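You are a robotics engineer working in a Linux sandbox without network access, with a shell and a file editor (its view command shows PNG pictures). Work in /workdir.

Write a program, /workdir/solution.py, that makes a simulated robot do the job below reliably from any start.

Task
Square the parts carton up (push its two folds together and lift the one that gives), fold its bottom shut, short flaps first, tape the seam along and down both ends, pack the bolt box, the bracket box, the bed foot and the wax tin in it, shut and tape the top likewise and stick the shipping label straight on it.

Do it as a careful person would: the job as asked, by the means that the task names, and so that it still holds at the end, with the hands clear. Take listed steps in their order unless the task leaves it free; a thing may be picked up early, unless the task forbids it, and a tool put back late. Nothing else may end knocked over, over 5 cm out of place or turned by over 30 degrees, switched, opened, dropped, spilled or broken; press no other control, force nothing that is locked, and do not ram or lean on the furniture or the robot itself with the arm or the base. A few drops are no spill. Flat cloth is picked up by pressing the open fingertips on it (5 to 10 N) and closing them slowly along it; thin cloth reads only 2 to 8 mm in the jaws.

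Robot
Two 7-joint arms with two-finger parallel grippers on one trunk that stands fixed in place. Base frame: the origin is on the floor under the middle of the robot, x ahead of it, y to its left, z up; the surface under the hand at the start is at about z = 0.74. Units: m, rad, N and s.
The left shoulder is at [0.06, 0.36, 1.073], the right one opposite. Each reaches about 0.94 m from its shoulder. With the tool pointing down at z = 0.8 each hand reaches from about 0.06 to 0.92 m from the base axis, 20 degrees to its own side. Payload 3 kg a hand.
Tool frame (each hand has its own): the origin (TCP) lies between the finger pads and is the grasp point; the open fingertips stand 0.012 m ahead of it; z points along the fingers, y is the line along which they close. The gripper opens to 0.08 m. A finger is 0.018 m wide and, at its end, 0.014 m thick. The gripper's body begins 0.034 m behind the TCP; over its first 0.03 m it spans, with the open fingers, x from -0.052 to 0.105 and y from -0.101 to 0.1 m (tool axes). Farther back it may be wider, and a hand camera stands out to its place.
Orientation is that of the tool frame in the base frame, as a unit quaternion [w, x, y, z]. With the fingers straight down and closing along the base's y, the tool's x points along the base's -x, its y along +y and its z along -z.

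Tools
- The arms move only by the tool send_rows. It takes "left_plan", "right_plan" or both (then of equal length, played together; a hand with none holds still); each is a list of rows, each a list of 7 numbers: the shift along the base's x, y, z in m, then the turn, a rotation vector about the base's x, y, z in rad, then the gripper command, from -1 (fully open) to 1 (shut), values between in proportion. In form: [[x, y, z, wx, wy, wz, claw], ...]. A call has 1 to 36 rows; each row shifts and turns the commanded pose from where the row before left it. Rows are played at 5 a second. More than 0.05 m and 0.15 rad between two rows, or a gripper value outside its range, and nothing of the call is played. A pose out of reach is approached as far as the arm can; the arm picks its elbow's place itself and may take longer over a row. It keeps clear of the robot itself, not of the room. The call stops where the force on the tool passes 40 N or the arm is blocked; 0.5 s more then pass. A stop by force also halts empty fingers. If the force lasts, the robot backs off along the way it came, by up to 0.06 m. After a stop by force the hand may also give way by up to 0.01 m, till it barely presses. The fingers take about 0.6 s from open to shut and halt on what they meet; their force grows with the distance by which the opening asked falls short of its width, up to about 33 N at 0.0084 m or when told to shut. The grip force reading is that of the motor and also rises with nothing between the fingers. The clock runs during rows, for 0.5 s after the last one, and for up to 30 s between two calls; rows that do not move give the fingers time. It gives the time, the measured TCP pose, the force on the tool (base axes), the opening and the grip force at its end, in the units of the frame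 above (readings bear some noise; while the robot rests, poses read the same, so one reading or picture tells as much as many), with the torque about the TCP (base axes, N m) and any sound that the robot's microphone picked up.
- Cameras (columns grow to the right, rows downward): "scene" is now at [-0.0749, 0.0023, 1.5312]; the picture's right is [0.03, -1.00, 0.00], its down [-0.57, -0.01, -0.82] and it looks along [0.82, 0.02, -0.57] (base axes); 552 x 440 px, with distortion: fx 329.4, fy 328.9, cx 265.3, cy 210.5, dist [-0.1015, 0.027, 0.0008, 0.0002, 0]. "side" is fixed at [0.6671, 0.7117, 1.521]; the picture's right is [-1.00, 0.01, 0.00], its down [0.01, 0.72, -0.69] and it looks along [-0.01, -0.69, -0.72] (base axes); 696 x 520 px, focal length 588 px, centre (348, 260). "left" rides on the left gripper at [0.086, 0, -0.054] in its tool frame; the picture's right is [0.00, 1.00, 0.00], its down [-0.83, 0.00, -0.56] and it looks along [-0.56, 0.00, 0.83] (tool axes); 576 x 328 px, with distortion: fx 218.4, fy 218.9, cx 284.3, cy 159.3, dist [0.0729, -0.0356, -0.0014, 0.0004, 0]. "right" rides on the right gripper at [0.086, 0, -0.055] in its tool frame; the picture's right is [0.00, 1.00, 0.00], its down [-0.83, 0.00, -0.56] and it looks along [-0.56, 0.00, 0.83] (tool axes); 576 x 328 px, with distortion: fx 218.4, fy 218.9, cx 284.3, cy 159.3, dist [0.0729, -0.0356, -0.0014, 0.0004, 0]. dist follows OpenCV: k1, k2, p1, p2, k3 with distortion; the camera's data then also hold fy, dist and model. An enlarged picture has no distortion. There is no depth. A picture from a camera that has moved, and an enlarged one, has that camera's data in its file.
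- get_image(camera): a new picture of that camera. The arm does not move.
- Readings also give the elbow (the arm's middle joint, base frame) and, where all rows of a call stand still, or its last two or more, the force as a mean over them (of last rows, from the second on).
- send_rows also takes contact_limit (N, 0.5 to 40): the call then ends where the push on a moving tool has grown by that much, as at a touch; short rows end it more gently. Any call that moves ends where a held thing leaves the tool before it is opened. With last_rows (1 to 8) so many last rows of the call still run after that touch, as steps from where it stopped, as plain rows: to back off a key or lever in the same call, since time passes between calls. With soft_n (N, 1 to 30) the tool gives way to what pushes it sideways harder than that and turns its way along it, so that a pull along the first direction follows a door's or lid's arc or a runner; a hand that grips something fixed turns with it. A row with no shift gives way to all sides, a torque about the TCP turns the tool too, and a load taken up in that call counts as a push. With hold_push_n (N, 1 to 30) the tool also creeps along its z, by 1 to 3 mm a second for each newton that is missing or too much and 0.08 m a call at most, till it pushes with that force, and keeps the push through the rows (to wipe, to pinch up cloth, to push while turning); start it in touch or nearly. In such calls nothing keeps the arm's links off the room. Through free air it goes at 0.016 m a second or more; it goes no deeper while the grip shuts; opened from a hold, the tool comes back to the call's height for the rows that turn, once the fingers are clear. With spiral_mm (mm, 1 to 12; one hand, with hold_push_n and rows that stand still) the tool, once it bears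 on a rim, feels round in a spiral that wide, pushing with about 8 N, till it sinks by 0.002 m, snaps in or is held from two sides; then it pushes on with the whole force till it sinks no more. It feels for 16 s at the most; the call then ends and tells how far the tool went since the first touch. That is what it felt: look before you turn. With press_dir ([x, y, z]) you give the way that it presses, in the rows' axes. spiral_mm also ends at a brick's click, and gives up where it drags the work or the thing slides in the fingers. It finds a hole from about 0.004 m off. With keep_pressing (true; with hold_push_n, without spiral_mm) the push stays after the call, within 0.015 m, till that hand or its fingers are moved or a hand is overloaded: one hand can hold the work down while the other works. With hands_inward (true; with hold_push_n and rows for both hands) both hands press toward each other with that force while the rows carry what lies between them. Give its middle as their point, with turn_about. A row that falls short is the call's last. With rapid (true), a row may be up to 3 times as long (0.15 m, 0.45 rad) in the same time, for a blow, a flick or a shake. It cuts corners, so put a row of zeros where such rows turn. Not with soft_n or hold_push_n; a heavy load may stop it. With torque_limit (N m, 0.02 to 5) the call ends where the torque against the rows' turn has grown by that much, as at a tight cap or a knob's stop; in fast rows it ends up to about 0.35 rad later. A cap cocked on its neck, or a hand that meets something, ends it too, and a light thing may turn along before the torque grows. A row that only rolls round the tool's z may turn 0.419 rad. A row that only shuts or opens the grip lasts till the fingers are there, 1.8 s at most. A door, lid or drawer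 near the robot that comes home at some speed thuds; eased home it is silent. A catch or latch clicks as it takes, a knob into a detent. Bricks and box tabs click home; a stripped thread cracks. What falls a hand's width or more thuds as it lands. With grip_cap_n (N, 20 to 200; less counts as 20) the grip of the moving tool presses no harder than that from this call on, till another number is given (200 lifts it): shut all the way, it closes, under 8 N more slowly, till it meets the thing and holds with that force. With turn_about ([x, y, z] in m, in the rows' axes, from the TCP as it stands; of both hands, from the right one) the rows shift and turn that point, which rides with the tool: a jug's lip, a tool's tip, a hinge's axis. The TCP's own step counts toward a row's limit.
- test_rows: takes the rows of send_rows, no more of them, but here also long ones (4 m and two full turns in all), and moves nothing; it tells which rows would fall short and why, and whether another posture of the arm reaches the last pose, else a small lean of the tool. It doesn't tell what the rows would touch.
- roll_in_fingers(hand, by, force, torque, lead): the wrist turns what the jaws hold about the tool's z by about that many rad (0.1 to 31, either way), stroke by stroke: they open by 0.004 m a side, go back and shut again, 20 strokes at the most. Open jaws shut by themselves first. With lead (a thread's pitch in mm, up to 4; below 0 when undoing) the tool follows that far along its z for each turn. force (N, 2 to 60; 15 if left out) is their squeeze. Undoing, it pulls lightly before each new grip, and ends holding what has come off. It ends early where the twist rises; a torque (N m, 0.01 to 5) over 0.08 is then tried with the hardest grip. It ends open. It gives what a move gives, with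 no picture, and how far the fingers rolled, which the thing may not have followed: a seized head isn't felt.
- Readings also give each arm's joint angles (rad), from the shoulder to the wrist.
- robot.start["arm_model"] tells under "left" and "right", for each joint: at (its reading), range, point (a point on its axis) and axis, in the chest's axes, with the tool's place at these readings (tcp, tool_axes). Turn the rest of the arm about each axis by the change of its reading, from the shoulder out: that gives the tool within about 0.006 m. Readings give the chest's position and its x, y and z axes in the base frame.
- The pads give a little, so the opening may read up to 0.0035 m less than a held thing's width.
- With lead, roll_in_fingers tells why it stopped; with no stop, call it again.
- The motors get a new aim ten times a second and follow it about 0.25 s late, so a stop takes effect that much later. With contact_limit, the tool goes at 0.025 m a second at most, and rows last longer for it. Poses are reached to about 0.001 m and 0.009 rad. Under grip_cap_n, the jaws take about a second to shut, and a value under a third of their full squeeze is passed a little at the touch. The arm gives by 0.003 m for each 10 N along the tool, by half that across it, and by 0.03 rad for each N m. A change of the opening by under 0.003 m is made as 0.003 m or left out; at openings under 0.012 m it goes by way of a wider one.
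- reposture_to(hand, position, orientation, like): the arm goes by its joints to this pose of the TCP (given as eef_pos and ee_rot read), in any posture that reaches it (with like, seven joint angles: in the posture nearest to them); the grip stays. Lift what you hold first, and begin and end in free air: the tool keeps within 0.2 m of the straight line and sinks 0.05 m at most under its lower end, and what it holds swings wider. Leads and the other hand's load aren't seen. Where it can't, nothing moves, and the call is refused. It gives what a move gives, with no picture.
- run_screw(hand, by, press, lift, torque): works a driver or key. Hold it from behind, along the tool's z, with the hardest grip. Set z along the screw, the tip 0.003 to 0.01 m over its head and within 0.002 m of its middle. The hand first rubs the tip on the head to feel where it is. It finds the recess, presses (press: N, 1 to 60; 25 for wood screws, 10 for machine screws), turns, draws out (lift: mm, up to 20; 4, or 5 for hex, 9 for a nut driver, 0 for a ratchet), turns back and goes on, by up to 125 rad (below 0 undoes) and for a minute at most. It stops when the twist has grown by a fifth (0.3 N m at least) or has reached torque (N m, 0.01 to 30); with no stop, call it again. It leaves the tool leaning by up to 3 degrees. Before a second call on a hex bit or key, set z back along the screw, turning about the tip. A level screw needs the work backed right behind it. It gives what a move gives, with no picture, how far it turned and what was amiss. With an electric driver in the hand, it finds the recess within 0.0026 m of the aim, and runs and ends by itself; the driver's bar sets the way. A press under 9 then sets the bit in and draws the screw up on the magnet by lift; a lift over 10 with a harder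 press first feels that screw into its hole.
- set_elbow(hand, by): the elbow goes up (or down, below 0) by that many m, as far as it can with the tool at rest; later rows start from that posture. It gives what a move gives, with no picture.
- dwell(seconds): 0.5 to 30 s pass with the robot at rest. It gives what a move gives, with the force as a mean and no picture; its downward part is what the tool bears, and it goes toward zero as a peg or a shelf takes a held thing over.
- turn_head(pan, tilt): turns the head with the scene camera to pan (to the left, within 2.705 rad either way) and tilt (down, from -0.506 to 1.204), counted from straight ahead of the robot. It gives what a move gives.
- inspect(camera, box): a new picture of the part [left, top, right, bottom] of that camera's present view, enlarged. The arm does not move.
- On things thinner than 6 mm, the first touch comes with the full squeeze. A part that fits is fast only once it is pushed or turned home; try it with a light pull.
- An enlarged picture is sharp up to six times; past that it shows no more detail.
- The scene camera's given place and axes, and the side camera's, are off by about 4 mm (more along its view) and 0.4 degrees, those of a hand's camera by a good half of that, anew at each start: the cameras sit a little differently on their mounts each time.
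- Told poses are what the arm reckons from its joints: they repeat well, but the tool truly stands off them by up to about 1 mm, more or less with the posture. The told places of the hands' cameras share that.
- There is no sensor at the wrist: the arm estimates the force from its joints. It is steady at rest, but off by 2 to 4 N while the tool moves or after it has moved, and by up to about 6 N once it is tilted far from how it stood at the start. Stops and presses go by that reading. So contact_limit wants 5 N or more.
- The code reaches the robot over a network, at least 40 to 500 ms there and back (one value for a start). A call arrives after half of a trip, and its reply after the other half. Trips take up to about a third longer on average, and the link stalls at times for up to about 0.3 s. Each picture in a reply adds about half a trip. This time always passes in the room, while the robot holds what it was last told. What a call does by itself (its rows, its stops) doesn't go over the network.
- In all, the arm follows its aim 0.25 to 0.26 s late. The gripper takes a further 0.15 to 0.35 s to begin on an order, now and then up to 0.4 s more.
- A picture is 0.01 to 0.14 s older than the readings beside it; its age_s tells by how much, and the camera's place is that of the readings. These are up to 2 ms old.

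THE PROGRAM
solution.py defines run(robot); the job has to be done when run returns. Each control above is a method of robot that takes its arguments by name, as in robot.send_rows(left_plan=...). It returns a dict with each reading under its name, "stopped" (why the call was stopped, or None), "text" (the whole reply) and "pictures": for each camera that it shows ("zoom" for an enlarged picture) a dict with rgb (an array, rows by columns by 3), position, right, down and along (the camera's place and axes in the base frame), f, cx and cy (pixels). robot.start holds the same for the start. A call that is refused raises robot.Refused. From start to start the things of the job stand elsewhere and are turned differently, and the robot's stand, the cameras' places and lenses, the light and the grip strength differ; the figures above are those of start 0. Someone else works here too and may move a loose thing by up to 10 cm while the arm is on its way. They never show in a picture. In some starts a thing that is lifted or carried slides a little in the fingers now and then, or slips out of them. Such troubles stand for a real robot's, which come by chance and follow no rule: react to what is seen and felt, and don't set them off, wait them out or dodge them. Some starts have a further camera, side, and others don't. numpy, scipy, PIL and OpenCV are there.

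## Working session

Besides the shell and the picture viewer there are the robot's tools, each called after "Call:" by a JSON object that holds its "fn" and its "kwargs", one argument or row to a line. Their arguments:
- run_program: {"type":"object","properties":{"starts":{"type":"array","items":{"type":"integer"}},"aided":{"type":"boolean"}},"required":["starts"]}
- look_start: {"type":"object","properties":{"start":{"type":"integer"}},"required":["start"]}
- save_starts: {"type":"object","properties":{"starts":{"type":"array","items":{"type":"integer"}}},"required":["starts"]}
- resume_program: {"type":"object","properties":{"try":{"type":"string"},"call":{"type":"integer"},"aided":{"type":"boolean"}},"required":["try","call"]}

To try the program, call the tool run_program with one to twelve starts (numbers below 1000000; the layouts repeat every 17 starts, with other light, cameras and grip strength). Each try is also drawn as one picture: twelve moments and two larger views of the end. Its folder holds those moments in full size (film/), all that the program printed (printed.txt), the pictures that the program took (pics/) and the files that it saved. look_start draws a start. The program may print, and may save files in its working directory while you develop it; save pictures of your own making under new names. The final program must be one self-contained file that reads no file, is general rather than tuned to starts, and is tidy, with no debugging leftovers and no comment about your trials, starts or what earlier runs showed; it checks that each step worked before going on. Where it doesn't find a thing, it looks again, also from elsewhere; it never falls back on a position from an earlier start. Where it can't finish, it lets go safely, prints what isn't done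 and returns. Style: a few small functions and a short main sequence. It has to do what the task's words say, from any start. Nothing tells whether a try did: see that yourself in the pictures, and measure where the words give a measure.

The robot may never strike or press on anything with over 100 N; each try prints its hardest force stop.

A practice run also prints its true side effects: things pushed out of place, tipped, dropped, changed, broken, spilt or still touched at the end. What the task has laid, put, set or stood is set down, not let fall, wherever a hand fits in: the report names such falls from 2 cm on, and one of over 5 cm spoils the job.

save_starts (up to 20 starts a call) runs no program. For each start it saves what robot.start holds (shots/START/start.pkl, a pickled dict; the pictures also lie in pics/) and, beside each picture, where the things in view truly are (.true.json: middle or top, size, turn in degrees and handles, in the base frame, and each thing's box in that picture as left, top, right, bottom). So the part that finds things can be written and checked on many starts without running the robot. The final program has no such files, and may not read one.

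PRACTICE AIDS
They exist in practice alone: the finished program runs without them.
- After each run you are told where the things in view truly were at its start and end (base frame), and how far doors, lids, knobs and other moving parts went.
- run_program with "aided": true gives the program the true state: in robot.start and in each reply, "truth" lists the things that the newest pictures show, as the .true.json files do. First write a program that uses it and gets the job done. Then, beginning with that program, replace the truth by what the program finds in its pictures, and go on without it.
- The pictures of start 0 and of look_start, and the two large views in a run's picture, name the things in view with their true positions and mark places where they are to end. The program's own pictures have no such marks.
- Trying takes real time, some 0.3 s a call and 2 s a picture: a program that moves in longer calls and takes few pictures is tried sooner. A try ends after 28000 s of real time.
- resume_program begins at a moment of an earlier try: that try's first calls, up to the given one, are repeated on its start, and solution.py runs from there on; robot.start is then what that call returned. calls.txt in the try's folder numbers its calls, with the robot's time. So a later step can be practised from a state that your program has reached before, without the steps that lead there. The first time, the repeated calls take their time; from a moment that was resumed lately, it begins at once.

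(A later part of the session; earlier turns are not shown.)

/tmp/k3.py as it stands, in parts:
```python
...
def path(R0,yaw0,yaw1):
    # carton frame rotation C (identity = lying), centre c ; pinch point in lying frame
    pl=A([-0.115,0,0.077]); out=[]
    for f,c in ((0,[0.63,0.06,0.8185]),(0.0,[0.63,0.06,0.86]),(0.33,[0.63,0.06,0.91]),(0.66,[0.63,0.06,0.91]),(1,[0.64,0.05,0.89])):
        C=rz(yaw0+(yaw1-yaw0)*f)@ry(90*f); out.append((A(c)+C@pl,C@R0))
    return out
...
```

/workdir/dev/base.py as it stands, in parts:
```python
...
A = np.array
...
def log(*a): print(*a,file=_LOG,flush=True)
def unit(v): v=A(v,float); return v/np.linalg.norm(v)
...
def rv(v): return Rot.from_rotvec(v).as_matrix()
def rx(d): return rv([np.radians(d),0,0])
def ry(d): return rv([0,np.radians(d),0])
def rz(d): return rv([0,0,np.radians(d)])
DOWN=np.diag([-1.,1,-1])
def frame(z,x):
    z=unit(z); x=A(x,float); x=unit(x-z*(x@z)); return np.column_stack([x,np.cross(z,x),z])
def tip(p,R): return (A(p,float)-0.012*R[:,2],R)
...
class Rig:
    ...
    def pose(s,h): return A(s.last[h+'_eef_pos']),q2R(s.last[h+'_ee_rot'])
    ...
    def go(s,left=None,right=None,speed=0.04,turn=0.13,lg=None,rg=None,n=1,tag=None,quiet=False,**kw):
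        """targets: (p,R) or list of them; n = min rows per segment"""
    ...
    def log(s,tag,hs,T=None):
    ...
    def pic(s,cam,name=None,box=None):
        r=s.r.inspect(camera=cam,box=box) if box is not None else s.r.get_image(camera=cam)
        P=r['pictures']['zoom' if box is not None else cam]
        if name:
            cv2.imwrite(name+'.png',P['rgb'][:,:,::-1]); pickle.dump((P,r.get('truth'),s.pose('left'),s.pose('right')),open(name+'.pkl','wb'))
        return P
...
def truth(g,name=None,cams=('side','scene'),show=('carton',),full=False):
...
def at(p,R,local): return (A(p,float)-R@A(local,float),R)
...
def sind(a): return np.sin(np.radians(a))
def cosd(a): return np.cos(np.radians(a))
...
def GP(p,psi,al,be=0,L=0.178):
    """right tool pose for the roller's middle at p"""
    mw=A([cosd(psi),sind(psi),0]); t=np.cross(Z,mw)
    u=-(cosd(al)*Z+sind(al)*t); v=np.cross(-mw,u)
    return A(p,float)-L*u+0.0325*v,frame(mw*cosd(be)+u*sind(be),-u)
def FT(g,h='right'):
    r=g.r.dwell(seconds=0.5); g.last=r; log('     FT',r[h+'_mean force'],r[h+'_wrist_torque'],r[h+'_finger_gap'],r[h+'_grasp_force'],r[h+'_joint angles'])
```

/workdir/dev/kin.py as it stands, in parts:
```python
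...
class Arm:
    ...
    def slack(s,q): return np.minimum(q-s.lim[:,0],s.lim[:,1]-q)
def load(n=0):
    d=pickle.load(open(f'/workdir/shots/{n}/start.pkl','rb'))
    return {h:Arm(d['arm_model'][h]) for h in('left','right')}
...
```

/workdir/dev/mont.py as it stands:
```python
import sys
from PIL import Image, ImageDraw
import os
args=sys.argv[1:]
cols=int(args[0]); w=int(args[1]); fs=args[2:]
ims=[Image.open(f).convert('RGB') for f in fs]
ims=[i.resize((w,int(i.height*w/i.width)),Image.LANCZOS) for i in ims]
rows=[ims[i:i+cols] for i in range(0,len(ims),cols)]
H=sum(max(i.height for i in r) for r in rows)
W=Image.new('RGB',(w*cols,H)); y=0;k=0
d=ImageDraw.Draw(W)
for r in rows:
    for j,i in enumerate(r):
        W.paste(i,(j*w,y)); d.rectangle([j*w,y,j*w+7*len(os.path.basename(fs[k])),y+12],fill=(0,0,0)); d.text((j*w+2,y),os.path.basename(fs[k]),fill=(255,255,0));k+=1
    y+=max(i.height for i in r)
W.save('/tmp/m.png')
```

```bash
cd /workdir; dev/lg 170; d=$(ls -d runs/* | tail -1); python3 dev/mont.py 2 600 $d/a70_side.png $d/a70_scene.png
```

```text
04:58:45
[t=91.6] l:[0.6653 0.1168 0.9787] F=[1.6 0.5 2.2] g=0.0034 
 FT [1.51, 0.44, 2.14] [0.18, 0.59, 0.07] 0.0034 20.4 [0.461, 0.401, -0.089, 1.765, 0.044, 0.97, 0.358]
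 FT [-0.23, 0.39, 1.45] [0.22, 0.24, 0.02] 0.0034 20.7 [0.37, 0.365, -0.04, 1.84, 0.223, 0.885, 0.199]
 T :[0.657, -0.037, 0.868] y0.0 t91 bB=-8 bT=-1 bW=95 fB=0 lB=0 lW=85 rB=-0 rT=-0 rW=85
 FT [0.25, 0.23, -0.98] [0.17, 0.03, -0.21] 0.0034 20.4 [0.218, 0.351, 0.051, 1.911, 0.557, 0.833, -0.108]
 T :[0.655, -0.046, 0.923] y0.0 t112 bB=-3 bT=-1 bW=95 fB=0 lB=0 lW=85 rB=-0 rT=-0 rW=85
 FT [0.58, -1.14, -2.75] [0.11, -0.03, -0.14] 0.0034 21.0 [0.031, 0.391, 0.141, 1.932, 0.958, 0.932, -0.483]
 T a45 :[0.656, -0.034, 0.977] y0.0 t131 bB=-3 bT=-1 bW=95 fB=0 lB=0 lW=85 rB=-0 rT=-0 rW=85
 FT [-0.47, -2.35, -0.27] [0.36, -0.07, -0.04] 0.0034 20.8 [-0.161, 0.543, 0.216, 1.902, 1.285, 1.21, -0.812]
 T a70 :[0.655, 0.006, 1.034] y0.0 t156 bB=-4 bT=-1 bW=95 fB=0 lB=0 lW=85 rB=-0 rT=-0 rW=85
```

View /tmp/m.png

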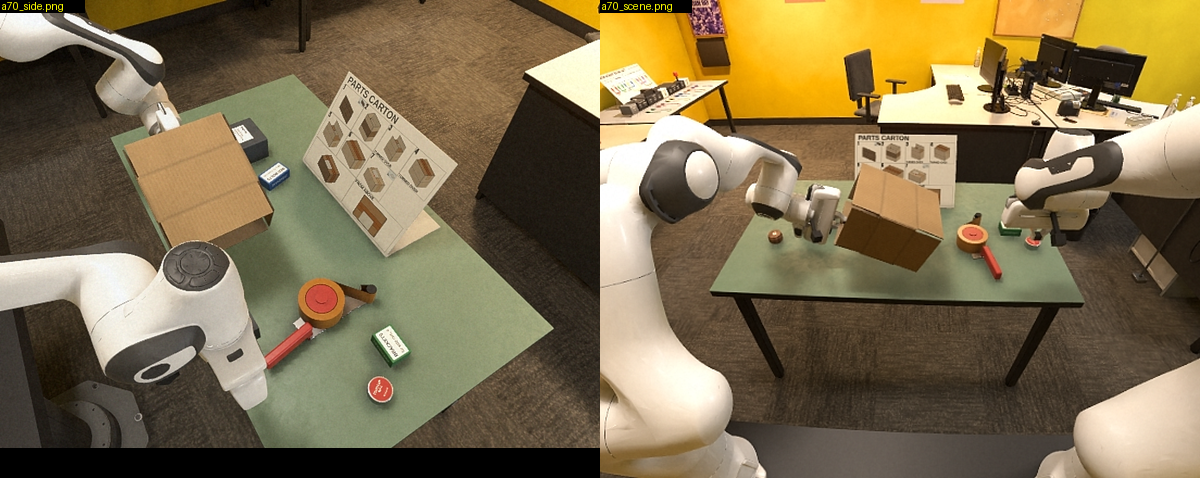

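```bash
cd /workdir; cat > /tmp/k4.py <<'E'
import sys; import os; os.chdir('/tmp'); sys.path.insert(0,'/workdir/dev')
from base import *; from kin import *
arms=load(14)
def best(a,P,q0=None):
    q=a.at if q0 is None else q0; w=0; s=9; j=0
    p0,R0=a.fk(q)[:2]; rest=a.at.copy()
    for i,(p,R) in enumerate(P):
        d=Rot.from_matrix(R@R0.T).as_rotvec(); n=max(1,int(np.ceil(max(np.linalg.norm(d)/0.15,np.linalg.norm(p-p0)/0.04))))
        for k in range(1,n+1):
            r=q.copy(); r[2]*=0.7
            q,e=a.ik(p0+(p-p0)*k/n,rv(d*k/n)@R0,q,rest=r,iters=25)
            if i>0:
                w=max(w,e)
                if a.slack(q).min()<s: s=a.slack(q).min(); j=a.slack(q).argmin()+1
        p0,R0=p,R
    return 'e%.3f s%.2f(j%d)'%(w,s,j)
for yaw in (-10,-20,-30,-40):
  for c in ((0.655,0.03),(0.64,0.0)):
    C=rz(yaw); o=f'{yaw} {c} '
    for top in (0.9145,0.841):
        c3=A([c[0],c[1],top])
        # far short flap, right hand, open fingers along the length
        for sx in (1,-1):
            R=C@ry(10)@frame([0,0,-1],[0,sx,0])
            P=[at(c3+C@[x,0,z],R,[0,-sx*0.047,0.012]) for x,z in ((0.13,0.1),(0.13,0.055),(0.08,0.04),(0.08,-0.03))]
            o+=' far%+d '%sx+best(arms['right'],P)
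    print(o,flush=True)
    for top,amax in ((0.848,70),(0.925,70),(0.848,50)):
        c3=A([c[0],c[1],top]); psi=90+yaw
        P=[(A([0.68,-0.25,1.0]),GP([0,0,0],psi,0,19)[1])]+[GP(c3+C@[s,0,dz],psi,al,19) for s,dz,al in((0.126,-0.05,-15),(0.126,0.012,-10),(0,0.012,0),(-0.115,0.012,amax-30),(-0.126,-0.05,amax),(-0.126,-0.05,25))]
        print('      gun',top,amax,best(arms['right'],P),end='')
    print()
E
python3 /tmp/k4.py
```

```text
-10 (0.655, 0.03)  far+1 e0.088 s0.03(j7) far-1 e0.081 s0.24(j4) far+1 e0.078 s0.03(j7) far-1 e0.072 s0.23(j4)
      gun 0.848 70 e0.000 s0.03(j5)      gun 0.925 70 e0.005 s0.03(j5)      gun 0.848 50 e0.000 s0.14(j5)
-10 (0.64, 0.0)  far+1 e0.061 s0.03(j7) far-1 e0.058 s0.25(j4) far+1 e0.053 s0.03(j7) far-1 e0.050 s0.16(j4)
      gun 0.848 70 e0.000 s0.03(j5)      gun 0.925 70 e0.010 s0.03(j5)      gun 0.848 50 e0.000 s0.17(j5)
-20 (0.655, 0.03)  far+1 e0.090 s0.03(j7) far-1 e0.059 s0.09(j4) far+1 e0.078 s0.03(j7) far-1 e0.050 s0.23(j4)
      gun 0.848 70 e0.045 s0.03(j5)      gun 0.925 70 e0.060 s0.03(j5)      gun 0.848 50 e0.034 s0.03(j5)
-20 (0.64, 0.0)  far+1 e0.034 s0.03(j7) far-1 e0.037 s0.22(j4) far+1 e0.026 s0.03(j7) far-1 e0.028 s0.28(j4)
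      gun 0.848 70 e0.069 s0.03(j5)      gun 0.925 70 e0.062 s0.03(j5)      gun 0.848 50 e0.061 s0.03(j5)
-30 (0.655, 0.03)  far+1 e0.065 s0.03(j7) far-1 e0.034 s0.26(j4) far+1 e0.064 s0.03(j7) far-1 e0.027 s0.07(j4)
      gun 0.848 70 e0.067 s0.03(j5)      gun 0.925 70 e0.038 s0.03(j5)      gun 0.848 50 e0.036 s0.03(j5)
-30 (0.64, 0.0)  far+1 e0.044 s0.03(j7) far-1 e0.014 s0.24(j4) far+1 e0.035 s0.03(j7) far-1 e0.002 s0.36(j4)
      gun 0.848 70 e0.070 s0.03(j5)      gun 0.925 70 e0.041 s0.03(j5)      gun 0.848 50 e0.040 s0.03(j5)
-40 (0.655, 0.03)  far+1 e0.113 s0.03(j7) far-1 e0.006 s0.26(j4) far+1 e0.108 s0.03(j7) far-1 e0.000 s0.58(j4)
      gun 0.848 70 e0.042 s0.03(j5)      gun 0.925 70 e0.014 s0.03(j5)      gun 0.848 50 e0.014 s0.03(j5)
-40 (0.64, 0.0)  far+1 e0.069 s0.03(j7) far-1 e0.000 s0.80(j4) far+1 e0.068 s0.03(j7) far-1 e0.000 s0.78(j2)
      gun 0.848 70 e0.046 s0.03(j5)      gun 0.925 70 e0.017 s0.03(j5)      gun 0.848 50 e0.018 s0.03(j5)
```

```bash
cd /workdir; cat > dev/e10.py <<'E'
def run(robot):
    g=Rig(robot)
    c0=A([0.662,0.04,0.8675]); c=A([0.655,0.04,0.8675]); p0,R0=g.pose('left')
    def L(f,dz): return c0+(c-c0)*f+rz(-90*f)@(p0-c0)+[0,0,dz],rz(-90*f)@DOWN
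    g.go(left=[L(0,0.012)]+[L(f,0.012) for f in (0.25,0.5,0.75,1)]+[L(1,0)],quiet=True)
    g.go(lg=-1,n=4,quiet=True)
    g.go(left=(g.cmd['left'][0]+[0,0,0.06],None),quiet=True)
    def F(s,a,r,up=0):
        n=r*sind(a)-0.002*cosd(a)+0.007*np.clip((a-90)/10,-1,1); h=r*cosd(a)+0.002*sind(a)
        return at([c[0],c[1]+s*(0.1118-n),0.9145+h+up],rz(-15*s)@DOWN,[0,-s*0.047,0.012])
    def both(*P,**k): return g.go(left=[F(1,*p) for p in P],right=[F(-1,*p) for p in P],**k)
    both((-25,0.06,0.08),rg=-1,quiet=True)
    truth(g,None)
    both((-25,0.06),speed=0.02); FT(g,'left'); FT(g)
    for P in ([(0,0.06),(15,0.06),(30,0.06)],[(45,0.058),(60,0.055)],[(75,0.05),(90,0.045)],[(90,0.045,0.08)],[(45,0.058),(60,0.055),(90,0.045),(115,0.045)],[(128,0.045),(140,0.045)],[(140,0.045,0.03),(140,0.045,0.14)]):
        both(*P,speed=0.01,tag=str(P[-1])); truth(g,None,cams=('side',))
    truth(g,'a')
    robot.dwell(seconds=20); truth(g)
E
cat dev/base.py dev/e10.py > solution.py
```

```text
(no output)
```

Call:
{"fn": "resume_program", "kwargs": {
  "try": "015_start14",
  "call": 56,
  "aided": true
}}

```text
start 14: the program ran to its end; ended at 152 s after 28 calls; force stops 0; side effects: none; picture: runs/017_start14/film.png
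truly, at the start (base frame, m): parts carton middle [0.715, 0.095, 0.742], turned -90.0 degrees; bolt box middle [0.91, 0.174, 0.756], turned -165.0 degrees; parts carton inside top [0.67, 0.095, 0.818], turned -90.0 degrees; bracket box middle [0.879, -0.418, 0.757], turned 89.0 degrees; bed foot middle [0.792, 0.47, 0.758], turned 39.0 degrees; wax tin middle [0.799, -0.483, 0.752], turned 31.0 degrees; shipping label middle [0.856, 0.33, 0.815], turned -90.0 degrees; parts carton right bottom flap middle [0.63, -0.09, 0.744], turned to -0.0 degrees (shut 90.0, open 0.0); parts carton back bottom flap middle [0.626, -0.055, 0.751], turned to 0.0 degrees (shut 90.0, open 0.0); parts carton right wall middle [0.715, -0.09, 0.744], turned to 2.0 degrees (shut 90.0, open 0.0); parts carton back wall middle [0.715, -0.055, 0.751], turned to 178.0 degrees (shut 90.0, open 0.0); parts carton left bottom flap middle [0.63, 0.13, 0.748], turned to 0.0 degrees (shut 90.0, open 0.0); red tape gun middle [0.764, -0.271, 0.769], turned 10.0 degrees; parts carton front bottom flap middle [0.626, 0.095, 0.742], turned to 0.0 degrees (shut 90.0, open 0.0); parts carton left wall middle [0.715, 0.13, 0.748], turned to 2.0 degrees (shut 90.0, open 0.0); parts carton back top flap middle [0.804, -0.055, 0.751], turned to 0.0 degrees (shut 90.0, open 0.0)
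truly, at the end (base frame, m): parts carton middle [0.578, 0.046, 0.866], turned -94.0 degrees; bolt box middle [0.91, 0.174, 0.756], turned -165.0 degrees; parts carton inside top [0.655, 0.041, 0.911], turned -94.0 degrees; bracket box middle [0.879, -0.418, 0.757], turned 89.0 degrees; bed foot middle [0.792, 0.47, 0.758], turned 39.0 degrees; wax tin middle [0.799, -0.483, 0.752], turned 31.0 degrees; shipping label middle [0.856, 0.33, 0.815], turned -90.0 degrees; parts carton right bottom flap middle [0.651, -0.037, 0.923], turned to 74.5 degrees (shut 90.0, open 0.0); parts carton left bottom flap middle [0.658, 0.113, 0.925], turned to 72.4 degrees (shut 90.0, open 0.0); parts carton back bottom flap middle [0.732, 0.029, 0.955], turned to -1.4 degrees (shut 90.0, open 0.0); parts carton front bottom flap middle [0.577, 0.046, 0.955], turned to -1.4 degrees (shut 90.0, open 0.0); parts carton right wall middle [0.647, -0.074, 0.866], turned to 87.4 degrees (shut 90.0, open 0.0); parts carton left wall middle [0.662, 0.149, 0.866], turned to 87.4 degrees (shut 90.0, open 0.0); parts carton back wall middle [0.731, 0.029, 0.866], turned to 92.6 degrees (shut 90.0, open 0.0); parts carton right top flap middle [0.647, -0.074, 0.782], turned to -0.0 degrees (shut 90.0, open 0.0); parts carton left top flap middle [0.662, 0.149, 0.782], turned to 0.0 degrees (shut 90.0, open 0.0)
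truly, parts that move: parts carton right bottom flap turns from 90 (shut) to 0 (open) degrees: -0 at the start, -0 to 139.4 on the way, 74.5 at the end; parts carton back bottom flap turns from 90 (shut) to 0 (open) degrees: 0 at the start, -1.5 to 0.2 on the way, -1.4 at the end; parts carton right wall turns from 90 (shut) to 0 (open) degrees: 2 at the start, 2 to 87.4 on the way, 87.4 at the end; parts carton back wall turns from 90 (shut) to 0 (open) degrees: 178 at the start, 92.6 to 178 on the way, 92.6 at the end; parts carton left bottom flap turns from 90 (shut) to 0 (open) degrees: 0 at the start, 0 to 136 on the way, 72.4 at the end; parts carton front bottom flap turns from 90 (shut) to 0 (open) degrees: 0 at the start, -1.5 to 0.1 on the way, -1.4 at the end; parts carton left wall turns from 90 (shut) to 0 (open) degrees: 2 at the start, 2 to 87.4 on the way, 87.4 at the end; parts carton back top flap turns from 90 (shut) to 0 (open) degrees: 0 at the start, 0 to 0 on the way, 0 at the end
```

```bash
cd /workdir; dev/lg 170; d=$(ls -d runs/* | tail -1); python3 dev/mont.py 2 600 $d/a_side.png $d/a_scene.png
```

```text
05:05:46
 T :[0.579, 0.047, 0.866] y-90.0 t90 bB=-0 bW=96 fB=0 lB=0 lT=0 lW=84 rB=-0 rT=-0 rW=84
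[t=105.8] l:[0.6678 0.2307 0.9796] F=[-0.6 0.1 -1.4] g=0.08 r:[0.6662 -0.151 0.9791] F=[0. -0.5 -0.3] g=0.08 
 FT [-0.56, 0.16, -1.39] [-0.04, 0.02, -0.1] 0.08 0.0 [0.237, 0.312, -0.031, 1.897, 0.017, 0.932, -0.066]
 FT [0.06, -0.35, -0.13] [0.05, -0.07, -0.09] 0.08 0.0 [0.302, 0.372, 0.031, 1.806, -0.007, 0.969, 0.075]
[t=110.8] (30, 0.06) l:[0.6677 0.1772 0.9787] F=[0.1 4.7 -3.6] g=0.0789 r:[0.667 -0.0974 0.9783] F=[-0.1 -4.7 -0.2] g=0.0789 
 T :[0.579, 0.05, 0.867] y-92.0 t90 bB=-0 bW=95 fB=-0 lB=30 lT=0 lW=85 rB=30 rT=-0 rW=85
[t=112.9] (60, 0.055) l:[0.6677 0.1561 0.9578] F=[0.1 1.4 0.6] g=0.08 r:[0.6671 -0.0764 0.958] F=[0.4 -1.6 4.4] g=0.0798 
 T :[0.579, 0.049, 0.866] y-93.0 t90 bB=-2 bW=94 fB=-2 lB=58 lT=0 lW=86 rB=58 rT=-0 rW=86
[t=115.1] (90, 0.045) l:[0.6676 0.1505 0.9306] F=[0.7 -1.4 0.4] g=0.08 r:[0.6665 -0.0699 0.9311] F=[-0.4 1.7 4.2] g=0.08 ERR 0.004 
 T :[0.579, 0.048, 0.866] y-93.0 t90 bB=-2 bW=93 fB=-2 lB=85 lT=0 lW=87 rB=86 rT=-0 rW=87
[t=118.1] (90, 0.045, 0.08) l:[0.6671 0.1512 1.0082] F=[0.8 -1.3 -3.1] g=0.08 r:[0.666 -0.0716 1.0074] F=[-0.5 0.2 -0.9] g=0.08 
 T :[0.578, 0.048, 0.866] y-93.0 t90 bB=-2 bW=93 fB=-2 lB=44 lT=0 lW=87 rB=44 rT=-0 rW=87
[t=121.9] (115, 0.045) l:[0.6677 0.1487 0.9102] F=[-0.4 1.3 1.4] g=0.0798 r:[0.6671 -0.0685 0.9101] F=[0.5 -0.5 4.2] g=0.0798 
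 T :[0.579, 0.048, 0.866] y-93.0 t90 bB=-2 bW=93 fB=-2 lB=112 lT=0 lW=87 rB=114 rT=-0 rW=87
[t=124.0] (140, 0.045) l:[0.6678 0.1583 0.8944] F=[2.2 -2.4 1.] g=0.08 r:[0.6663 -0.0776 0.8936] F=[1. 2.2 2.6] g=0.08 
 T :[0.578, 0.048, 0.866] y-93.0 t90 bB=-2 bW=93 fB=-2 lB=136 lT=0 lW=87 rB=139 rT=-0 rW=87
[t=128.2] (140, 0.045, 0.14) l:[0.6675 0.1593 1.0334] F=[1.6 -0.3 -4.7] g=0.08 r:[0.6664 -0.0799 1.0325] F=[0.9 -0.6 -0.9] g=0.08 
 T :[0.578, 0.046, 0.866] y-94.0 t90 bB=-1 bW=93 fB=-1 lB=72 lT=0 lW=87 rB=74 rT=-0 rW=87
 T a :[0.578, 0.046, 0.866] y-94.0 t90 bB=-1 bW=93 fB=-1 lB=72 lT=0 lW=87 rB=74 rT=-0 rW=87
 T :[0.578, 0.046, 0.866] y-94.0 t90 bB=-1 bW=93 fB=-1 lB=72 lT=0 lW=87 rB=74 rT=-0 rW=87
```

View /tmp/m.png

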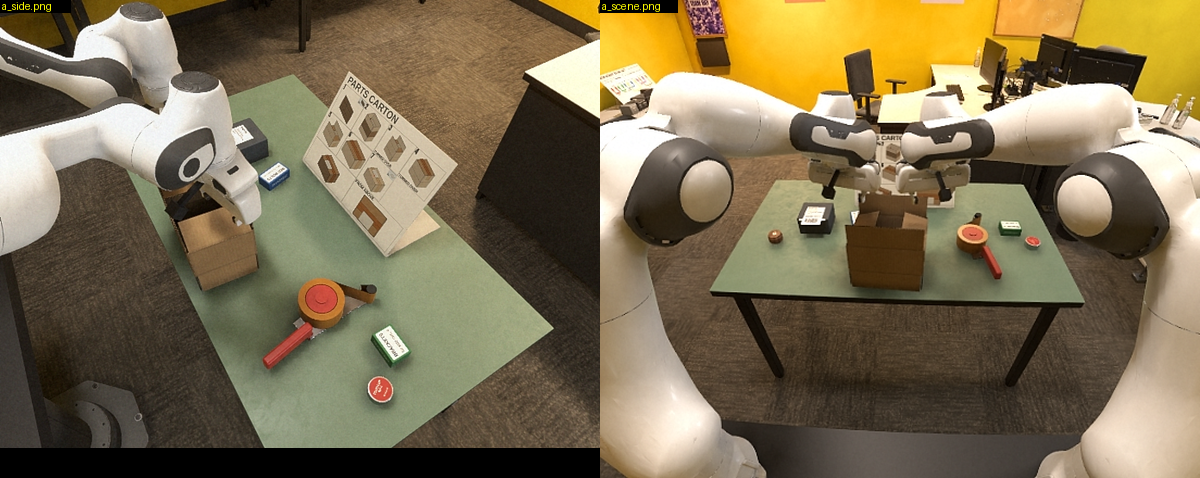

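```bash
cd /workdir; tail -3 runs/017_start14/calls.txt; cat >> dev/base.py <<'E'
def carton_pose(T):
    """centre and long-axis azimuth from the truth"""
    f=T['parts carton']; c=A(f['centre']); i=A(T['parts carton inside']['top']); 
    n=i-c; n[2]=0; n=unit(n); return c+0.0768*n,f['yaw']
E
cat > dev/e10.py <<'E'
def run(robot):
    g=Rig(robot)
    c=A([0.6545,0.0375,0.8675]); C=rz(-4)
    def F(s,n,h): return at(c+C@[0,s*(0.1118-n),0.047+h],C@rz(-15*s)@DOWN,[0,-s*0.04,0.012])
    def both(*P,**k): return g.go(left=[F(1,*p) for p in P],right=[F(-1,*p) for p in P],**k)
    both((0.035,0.03),speed=0.02,quiet=True)
    for P in ([(0.035,0),(0.03,-0.036)],[(0.02,-0.038)],[(0.011,-0.038)],[(0.03,-0.036),(0.035,0.03),(0.035,0.11)]):
        both(*P,speed=0.008,tag=str(P[-1])); T=truth(g,None,cams=('side',))
    c,yaw=carton_pose(T); log(c,yaw); C=rz(yaw+90); c[2]=0.8675
    e=A([0.662,0.04,0.8675])
    def L(f,dz): 
        K=rz((yaw+90)*(1-f)+90*f); return c+(e-c)*f+K@[0.0768,0,0.112+dz],K@rz(-90)@DOWN
    g.go(left=([0.65,0.2,1.06],rz(-45)@DOWN),right=([0.6,-0.3,1.05],DOWN),quiet=True)
    g.go(left=[L(0,0.06),L(0,0)],speed=0.03,lg=-0.3,quiet=True)
    g.go(lg=1,n=4)
    g.go(left=[L(0,0.012)]+[L(f,0.012) for f in (0.25,0.5,0.75,1)]+[L(1,0)],quiet=True)
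    g.go(lg=-1,n=4,quiet=True)
    g.go(left=(g.cmd['left'][0]+[0,0,0.06],None),quiet=True)
    T=truth(g,'a')
    def G(s,a,r,up=0):
        n=r*sind(a)-0.002*cosd(a); h=r*cosd(a)+0.002*sind(a)
        R=rx(-22*s)@frame([0,0,-1],[0,s,0])
        return at(e+[0,s*(0.0768-n),0.0505+h+up],R,[-0.006*cosd(a),0,0.011])
    def both(*P,**k): return g.go(left=[G(1,*p) for p in P],right=[G(-1,*p) for p in P],**k)
    both((-30,0.07,0.06),quiet=True); both((-20,0.065),speed=0.02)
    for P in ([(0,0.065),(10,0.065)],[(20,0.063)],[(35,0.06)],[(50,0.055),(65,0.05)],[(78,0.045),(88,0.042)],[(88,0.042,0.03),(60,0.04,0.06)]):
        r=both(*P,speed=0.008,tag=str(P[-1])); T=truth(g,'b%d'%P[-1][0],cams=('side',))
        if r['stopped'] or abs(g.F('left')).max()>25: break
    truth(g,'c')
E
cat dev/base.py dev/e10.py > solution.py
```

```text
82 150.7 s dwell
83 151.0 s get_image
84 151.5 s get_image
```

Call:
{"fn": "resume_program", "kwargs": {
  "try": "017_start14",
  "call": 81,
  "aided": true
}}

```text
start 14: the program ran to its end; ended at 181 s after 33 calls; force stops 0; side effects: none; picture: runs/018_start14/film.png
truly, at the start (base frame, m): parts carton middle [0.715, 0.095, 0.742], turned -90.0 degrees; bolt box middle [0.91, 0.174, 0.756], turned -165.0 degrees; parts carton inside top [0.67, 0.095, 0.818], turned -90.0 degrees; bracket box middle [0.879, -0.418, 0.757], turned 89.0 degrees; bed foot middle [0.792, 0.47, 0.758], turned 39.0 degrees; wax tin middle [0.799, -0.483, 0.752], turned 31.0 degrees; shipping label middle [0.856, 0.33, 0.815], turned -90.0 degrees; parts carton right bottom flap middle [0.63, -0.09, 0.744], turned to -0.0 degrees (shut 90.0, open 0.0); parts carton back bottom flap middle [0.626, -0.055, 0.751], turned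 to 0.0 degrees (shut 90.0, open 0.0); parts carton right wall middle [0.715, -0.09, 0.744], turned to 2.0 degrees (shut 90.0, open 0.0); parts carton back wall middle [0.715, -0.055, 0.751], turned to 178.0 degrees (shut 90.0, open 0.0); parts carton left bottom flap middle [0.63, 0.13, 0.748], turned to 0.0 degrees (shut 90.0, open 0.0); red tape gun middle [0.764, -0.271, 0.769], turned 10.0 degrees; parts carton front bottom flap middle [0.626, 0.095, 0.742], turned to 0.0 degrees (shut 90.0, open 0.0); parts carton left wall middle [0.715, 0.13, 0.748], turned to 2.0 degrees (shut 90.0, open 0.0); parts carton back top flap middle [0.804, -0.055, 0.751], turned to 0.0 degrees (shut 90.0, open 0.0)
truly, at the end (base frame, m): parts carton middle [0.66, -0.038, 0.866], turned 0.0 degrees; bolt box middle [0.91, 0.174, 0.756], turned -165.0 degrees; parts carton inside top [0.66, 0.039, 0.911], turned 0.0 degrees; bracket box middle [0.879, -0.418, 0.757], turned 89.0 degrees; bed foot middle [0.792, 0.47, 0.758], turned 39.0 degrees; wax tin middle [0.799, -0.483, 0.752], turned 31.0 degrees; shipping label middle [0.856, 0.33, 0.815], turned -90.0 degrees; parts carton front bottom flap middle [0.66, -0.011, 0.945], turned to 43.4 degrees (shut 90.0, open 0.0); parts carton back bottom flap middle [0.667, 0.09, 0.945], turned to 43.5 degrees (shut 90.0, open 0.0); parts carton left bottom flap middle [0.59, 0.038, 0.912], turned to 91.2 degrees (shut 90.0, open 0.0); parts carton right bottom flap middle [0.737, 0.04, 0.91], turned to 95.5 degrees (shut 90.0, open 0.0); parts carton back wall middle [0.667, 0.116, 0.866], turned to 92.6 degrees (shut 90.0, open 0.0); parts carton left wall middle [0.551, 0.04, 0.866], turned to 87.4 degrees (shut 90.0, open 0.0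); parts carton right wall middle [0.775, 0.039, 0.866], turned to 87.4 degrees (shut 90.0, open 0.0); parts carton front top flap middle [0.66, -0.037, 0.778], turned to 0.9 degrees (shut 90.0, open 0.0); parts carton left top flap middle [0.551, 0.04, 0.782], turned to -0.0 degrees (shut 90.0, open 0.0)
truly, parts that move: parts carton right bottom flap turns from 90 (shut) to 0 (open) degrees: -0 at the start, -0 to 172 on the way, 95.5 at the end; parts carton back bottom flap turns from 90 (shut) to 0 (open) degrees: 0 at the start, -1.5 to 85.1 on the way, 43.5 at the end; parts carton right wall turns from 90 (shut) to 0 (open) degrees: 2 at the start, 2 to 87.4 on the way, 87.4 at the end; parts carton back wall turns from 90 (shut) to 0 (open) degrees: 178 at the start, 92.6 to 178 on the way, 92.6 at the end; parts carton left bottom flap turns from 90 (shut) to 0 (open) degrees: 0 at the start, 0 to 161.4 on the way, 91.2 at the end; parts carton front bottom flap turns from 90 (shut) to 0 (open) degrees: 0 at the start, -1.5 to 84.7 on the way, 43.4 at the end; parts carton left wall turns from 90 (shut) to 0 (open) degrees: 2 at the start, 2 to 87.4 on the way, 87.4 at the end; parts carton back top flap turns from 90 (shut) to 0 (open) degrees: 0 at the start, 0 to 0.4 on the way, 0.4 at the end
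```

```bash
cd /workdir; dev/lg 170; d=$(ls -d runs/* | tail -1); python3 dev/mont.py 3 500 $d/a_side.png $d/b88_side.png $d/c_scene.png
```

```text
05:10:31
[t=134.3] (0.03, -0.036) l:[0.6737 0.1558 0.8915] F=[2. -0.6 1.3] g=0.08 r:[0.6567 -0.0825 0.8914] F=[0.1 2.1 3.1] g=0.08 
 T :[0.578, 0.046, 0.866] y-94.0 t90 bB=-1 bW=93 fB=-1 lB=140 lT=-0 lW=87 rB=143 rT=-0 rW=87
[t=136.1] (0.02, -0.038) l:[0.6736 0.1649 0.8878] F=[1.7 -5.6 -2.] g=0.08 r:[0.6548 -0.0917 0.8875] F=[-0.3 4.7 -0.3] g=0.08 
 T :[0.578, 0.046, 0.866] y-93.0 t90 bB=-1 bW=93 fB=-1 lB=153 lT=-0 lW=87 rB=156 rT=-0 rW=87
[t=137.9] (0.011, -0.038) l:[0.6746 0.174 0.8872] F=[-0.5 -6.4 -2.9] g=0.08 r:[0.6544 -0.1003 0.8881] F=[-0.1 3.9 -0.2] g=0.08 
 T :[0.578, 0.049, 0.87] y-94.0 t91 bB=-1 bW=93 fB=-1 lB=161 lT=-0 lW=87 rB=172 rT=-0 rW=87
[t=143.6] (0.035, 0.11) l:[0.6736 0.1513 1.0365] F=[1.6 -0.2 -3.] g=0.08 r:[0.6566 -0.078 1.0362] F=[-0.4 0.3 -1.2] g=0.08 
 T :[0.578, 0.047, 0.866] y-94.0 t90 bB=-1 bW=93 fB=-1 lB=103 lT=-0 lW=87 rB=104 rT=-0 rW=87
[0.6546 0.041 0.866] -94.0
[t=151.1] l:[0.7317 0.0344 0.9795] F=[0.4 0.9 -2.3] g=0.0034 
 T a :[0.661, -0.038, 0.866] y0.0 t90 bB=-0 bW=93 fB=-1 lB=94 lT=-0 lW=87 rB=96 rT=-0 rW=87
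[t=165.2] l:[0.6626 0.1488 0.9864] F=[-1.4 -1.3 -0.2] g=0.0797 r:[0.6616 -0.069 0.9876] F=[-0.8 -0.3 1.3] g=0.08 
[t=167.0] (10, 0.065) l:[0.663 0.1178 0.9907] F=[0.7 5.9 -2.2] g=0.0797 r:[0.6623 -0.038 0.9913] F=[-0.9 -6. 0.6] g=0.08 
 T b10 :[0.659, -0.037, 0.867] y0.0 t90 bB=12 bW=93 fB=12 fT=1 lB=93 lT=-0 lW=87 rB=96 rW=87
[t=168.8] (20, 0.063) l:[0.6639 0.1074 0.9877] F=[1.3 5.9 -0.3] g=0.0797 r:[0.6625 -0.0274 0.9882] F=[-1.2 -6.4 3.] g=0.08 
 T b20 :[0.66, -0.037, 0.866] y0.0 t90 bB=21 bW=93 fB=21 fT=1 lB=93 lT=-0 lW=87 rB=96 rW=87
[t=170.9] (35, 0.06) l:[0.6637 0.0925 0.9797] F=[0.5 2.3 3.7] g=0.0797 ERR 0.003 r:[0.6626 -0.0125 0.9807] F=[-0.3 -2.9 5.2] g=0.0798 ERR 0.004 
 T b35 :[0.66, -0.037, 0.866] y0.0 t90 bB=36 bW=93 fB=35 fT=1 lB=93 lT=-0 lW=87 rB=96 rW=87
[t=173.1] (65, 0.05) l:[0.6632 0.0765 0.9547] F=[-0.6 -1.3 4.5] g=0.0795 ERR 0.005 r:[0.6618 0.0034 0.9559] F=[0.3 0.5 7.4] g=0.0798 ERR 0.006 
 T b65 :[0.66, -0.037, 0.866] y0.0 t90 bB=63 bW=93 fB=62 fT=1 lB=92 lT=-0 lW=87 rB=96 rW=87
[t=175.4] (88, 0.042) l:[0.6633 0.0752 0.9369] F=[1.6 -3.9 4.5] g=0.0797 ERR 0.007 r:[0.6614 0.0051 0.9374] F=[0.5 3.5 8.6] g=0.0798 ERR 0.007 
 T b88 :[0.66, -0.037, 0.866] y0.0 t90 bB=85 bW=93 fB=85 fT=1 lB=92 lT=-0 lW=87 rB=96 rW=87
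[t=179.1] (60, 0.04, 0.06) l:[0.6624 0.089 1.0091] F=[0.8 -2.2 -2.7] g=0.0797 r:[0.662 -0.0097 1.0098] F=[0. -0.7 -0.4] g=0.08 
 T b60 :[0.66, -0.038, 0.866] y0.0 t90 bB=44 bW=93 fB=43 fT=1 lB=91 lT=-0 lW=87 rB=96 rW=87
 T c :[0.66, -0.038, 0.866] y0.0 t90 bB=44 bW=93 fB=43 fT=1 lB=91 lT=-0 lW=87 rB=96 rW=87
```

View /tmp/m.png

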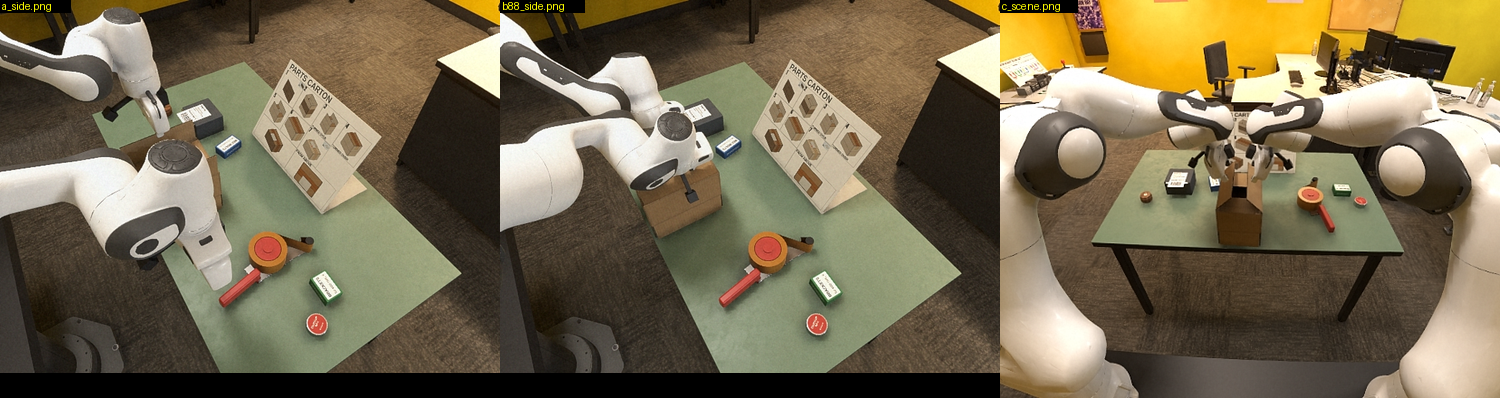

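```bash
cd /workdir; tail -1 runs/018_start14/calls.txt; cat > dev/e11.py <<'E'
def run(robot):
    g=Rig(robot); B=19
    G=A([0.764,-0.271,0.769])+rz(10)@[-0.036,-0.018,0]; Rg=rz(10)@ry(-16)@DOWN
    g.go(left=[(g.cmd['left'][0]+[0,0.05,0.03],None),([0.60,0.1,1.03],DOWN)],right=[(g.cmd['right'][0]+[0,-0.1,0.03],None),(G+[-0.03,0,0.25],Rg)],quiet=True)
    g.go(right=(G-0.06*Rg[:,2],Rg),left=([0.60,0.04,1.0],DOWN),lg=-0.55,quiet=True)
    g.go(right=(G,Rg),left=tip([0.60,0.04,0.93],DOWN),speed=0.012)
    g.go(rg=1,lg=0.1,n=5)
    g.go(right=(G+[0,0,0.06],None),left=tip([0.60,0.04,0.914],DOWN),speed=0.012)
    truth(g,None,show=('carton','gun'))
    g.go(right=[(G+[-0.03,0,0.25],None),GP([0.76,-0.12,0.97],90,8,B),GP([0.805,0.04,0.95],90,8,B)]); FT(g)
    truth(g,'a',show=('gun',),full=True)
    g.go(right=GP([0.805,0.04,0.868],90,8,B),speed=0.02); FT(g)
    for x in (0.789,0.784,0.779):
        g.go(right=GP([x,0.04,0.868],90,8,B),speed=0.005); FT(g)
    truth(g,'b',show=('carton','gun','tape'))
    g.go(right=GP([0.780,0.04,0.915],90,8,B),speed=0.006); FT(g)
    g.go(right=[GP([0.784,0.04,0.924],90,5,B),GP([0.777,0.04,0.927],90,0,B),GP([0.75,0.04,0.925],90,-5,B)],speed=0.006); FT(g)
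    g.go(right=GP([0.72,0.04,0.925],90,-5,B),speed=0.006); FT(g)
    truth(g,'c',show=('carton','gun','tape')); g.pic('left','l')
E
cat dev/base.py dev/e11.py > solution.py
```

```text
114 180.6 s get_image
```

Call:
{"fn": "resume_program", "kwargs": {
  "try": "018_start14",
  "call": 112,
  "aided": true
}}

```text
start 14: the program ran to its end; ended at 227 s after 30 calls; force stops 0; side effects: pk carton back bottom is still touched; pk carton front bottom is still touched; pk gun is still touched; picture: runs/019_start14/film.png
truly, at the start (base frame, m): parts carton middle [0.715, 0.095, 0.742], turned -90.0 degrees; bolt box middle [0.91, 0.174, 0.756], turned -165.0 degrees; parts carton inside top [0.67, 0.095, 0.818], turned -90.0 degrees; bracket box middle [0.879, -0.418, 0.757], turned 89.0 degrees; bed foot middle [0.792, 0.47, 0.758], turned 39.0 degrees; wax tin middle [0.799, -0.483, 0.752], turned 31.0 degrees; shipping label middle [0.856, 0.33, 0.815], turned -90.0 degrees; parts carton right bottom flap middle [0.63, -0.09, 0.744], turned to -0.0 degrees (shut 90.0, open 0.0); parts carton back bottom flap middle [0.626, -0.055, 0.751], turned to 0.0 degrees (shut 90.0, open 0.0); parts carton right wall middle [0.715, -0.09, 0.744], turned to 2.0 degrees (shut 90.0, open 0.0); parts carton back wall middle [0.715, -0.055, 0.751], turned to 178.0 degrees (shut 90.0, open 0.0); parts carton left bottom flap middle [0.63, 0.13, 0.748], turned to 0.0 degrees (shut 90.0, open 0.0); red tape gun middle [0.764, -0.271, 0.769], turned 10.0 degrees; parts carton front bottom flap middle [0.626, 0.095, 0.742], turned to 0.0 degrees (shut 90.0, open 0.0); parts carton left wall middle [0.715, 0.13, 0.748], turned to 2.0 degrees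 (shut 90.0, open 0.0); parts carton back top flap middle [0.804, -0.055, 0.751], turned to 0.0 degrees (shut 90.0, open 0.0)
truly, at the end (base frame, m): parts carton middle [0.659, -0.036, 0.866], turned 0.0 degrees; bolt box middle [0.91, 0.174, 0.756], turned -165.0 degrees; parts carton inside top [0.66, 0.041, 0.911], turned 0.0 degrees; bracket box middle [0.879, -0.418, 0.757], turned 89.0 degrees; bed foot middle [0.792, 0.47, 0.758], turned 39.0 degrees; wax tin middle [0.799, -0.483, 0.752], turned 31.0 degrees; shipping label middle [0.856, 0.33, 0.815], turned -90.0 degrees; parts carton left bottom flap middle [0.589, 0.04, 0.912], turned to 91.3 degrees (shut 90.0, open 0.0); red tape gun middle [0.782, 0.038, 1.067], turned -168.0 degrees; parts carton front bottom flap middle [0.66, 0.002, 0.917], turned to 90.3 degrees (shut 90.0, open 0.0); parts carton back bottom flap middle [0.667, 0.079, 0.917], turned to 90.5 degrees (shut 90.0, open 0.0); parts carton left wall middle [0.551, 0.042, 0.866], turned to 87.4 degrees (shut 90.0, open 0.0); parts carton back wall middle [0.667, 0.118, 0.866], turned to 92.6 degrees (shut 90.0, open 0.0); parts carton right bottom flap middle [0.737, 0.042, 0.91], turned to 95.4 degrees (shut 90.0, open 0.0); parts carton left top flap middle [0.551, 0.042, 0.781], turned to -0.0 degrees (shut 90.0, open 0.0); parts carton front top flap middle [0.659, -0.036, 0.778], turned to 0.6 degrees (shut 90.0, open 0.0)
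truly, parts that move: parts carton right bottom flap turns from 90 (shut) to 0 (open) degrees: -0 at the start, -0 to 172 on the way, 95.4 at the end; parts carton back bottom flap turns from 90 (shut) to 0 (open) degrees: 0 at the start, -1.4 to 90.5 on the way, 90.5 at the end; parts carton right wall turns from 90 (shut) to 0 (open) degrees: 2 at the start, 2 to 87.4 on the way, 87.4 at the end; parts carton back wall turns from 90 (shut) to 0 (open) degrees: 178 at the start, 92.6 to 178 on the way, 92.6 at the end; parts carton left bottom flap turns from 90 (shut) to 0 (open) degrees: 0 at the start, 0 to 161.4 on the way, 91.3 at the end; parts carton front bottom flap turns from 90 (shut) to 0 (open) degrees: 0 at the start, -1.4 to 90.3 on the way, 90.3 at the end; parts carton left wall turns from 90 (shut) to 0 (open) degrees: 2 at the start, 2 to 87.4 on the way, 87.4 at the end; parts carton back top flap turns from 90 (shut) to 0 (open) degrees: 0 at the start, 0 to 1.4 on the way, 1.4 at the end
```

```bash
cd /workdir; dev/lg 170; d=$(ls -d runs/* | tail -1); python3 dev/mont.py 2 700 $d/b_side.png $d/c_side.png $d/c_scene.png $d/l.png
```

```text
05:16:53
[t=187.9] l:[0.6013 0.04 0.9457] F=[1.9 -2.3 4.2] g=0.0614 ERR 0.004 r:[0.7321 -0.2949 0.7683] F=[0. -1. -0.2] g=0.08 
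[t=190.3] l:[0.6012 0.0397 0.9441] F=[0.2 -1.8 2.6] g=0.0374 r:[0.7317 -0.2949 0.7684] F=[-0.2 -0.6 -0.2] g=0.0221 
[t=192.4] l:[0.6011 0.0395 0.9308] F=[-0.4 -2.9 8.6] g=0.0354 ERR 0.005 r:[0.7318 -0.2951 0.8287] F=[0.5 0.9 -4.4] g=0.0221 
 T :[0.659, -0.036, 0.866] y0.0 t90 bB=90 bW=93 fB=90 fT=1 lB=91 lT=-0 lW=87 rB=95 red tape gun:[0.764, -0.272, 0.828] y10.0 t2
[t=199.8] r:[0.8129 0.0398 1.131] F=[0.1 -1.9 -3.3] g=0.0221 
 FT [0.19, -1.43, -3.12] [-0.15, 0.04, 0.05] 0.0221 21.0 [0.293, 0.883, 0.035, 0.911, 1.285, 1.154, 1.309]
 {'name': 'red tape gun', 'centre': [0.835, 0.038, 1.097], 'size': [0.307, 0.125, 0.058], 'yaw': -8.0, 'tilt': 89, 'foot_top_z': [0.935, 1.258], 'handles': [[0.805, 0.04,
 T a 
[t=204.3] r:[0.813 0.0389 1.0496] F=[-0.5 -1.5 -1.8] g=0.0221 
 FT [-0.44, -1.37, -2.43] [-0.23, 0.1, 0.02] 0.0221 20.7 [0.281, 0.944, 0.068, 0.981, 1.311, 1.107, 1.18]
[t=207.3] r:[0.7972 0.0398 1.0486] F=[0.2 -1.9 -3.2] g=0.0221 
 FT [0.3, -2.41, -2.51] [0.01, 0.21, 0.11] 0.0221 21.0 [0.278, 0.867, 0.08, 1.108, 1.332, 1.084, 1.127]
[t=209.8] r:[0.7931 0.0394 1.049] F=[3.1 -2.4 -2.3] g=0.0221 
 FT [3.09, -2.3, -2.14] [0.01, -0.27, -0.04] 0.0221 20.9 [0.276, 0.843, 0.086, 1.148, 1.342, 1.068, 1.094]
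[t=212.2] r:[0.7886 0.039 1.0492] F=[4.1 -2.8 -2.3] g=0.0222 
 FT [3.86, -2.89, -2.23] [-0.09, -0.61, -0.04] 0.0222 20.7 [0.276, 0.822, 0.089, 1.183, 1.347, 1.059, 1.075]
 T b :[0.659, -0.036, 0.866] y0.0 t90 bB=90 bW=93 fB=90 fT=1 lB=91 lT=-0 lW=87 rB=95 red tape gun:[0.812, 0.037, 1.016] y-9.0 t88
[t=217.2] r:[0.7889 0.0392 1.0966] F=[3.1 -2.1 -2.6] g=0.0222 
 FT [3.13, -2.15, -2.59] [-0.09, -0.5, -0.11] 0.0222 21.1 [0.278, 0.778, 0.084, 1.152, 1.314, 1.082, 1.162]
[t=221.0] r:[0.7986 0.0398 1.1055] F=[1.1 -2.1 8.] g=0.0221 ERR 0.006 
 FT [0.79, -2.2, 8.13] [-0.26, 0.22, 0.07] 0.0221 20.8 [0.269, 0.887, 0.07, 0.955, 1.26, 1.208, 1.489]
[t=224.2] r:[0.7682 0.0398 1.1052] F=[1.1 -0.8 7.6] g=0.0221 ERR 0.006 
 FT [1.14, -1.08, 7.55] [-0.01, 0.2, -0.01] 0.0221 21.2 [0.293, 0.742, 0.044, 1.187, 1.323, 1.18, 1.398]
 T c :[0.659, -0.036, 0.866] y0.0 t90 bB=90 bW=93 fB=90 fT=1 lB=91 lT=-0 lW=87 rB=95 red tape gun:[0.782, 0.038, 1.067] y-168.0 t89
```

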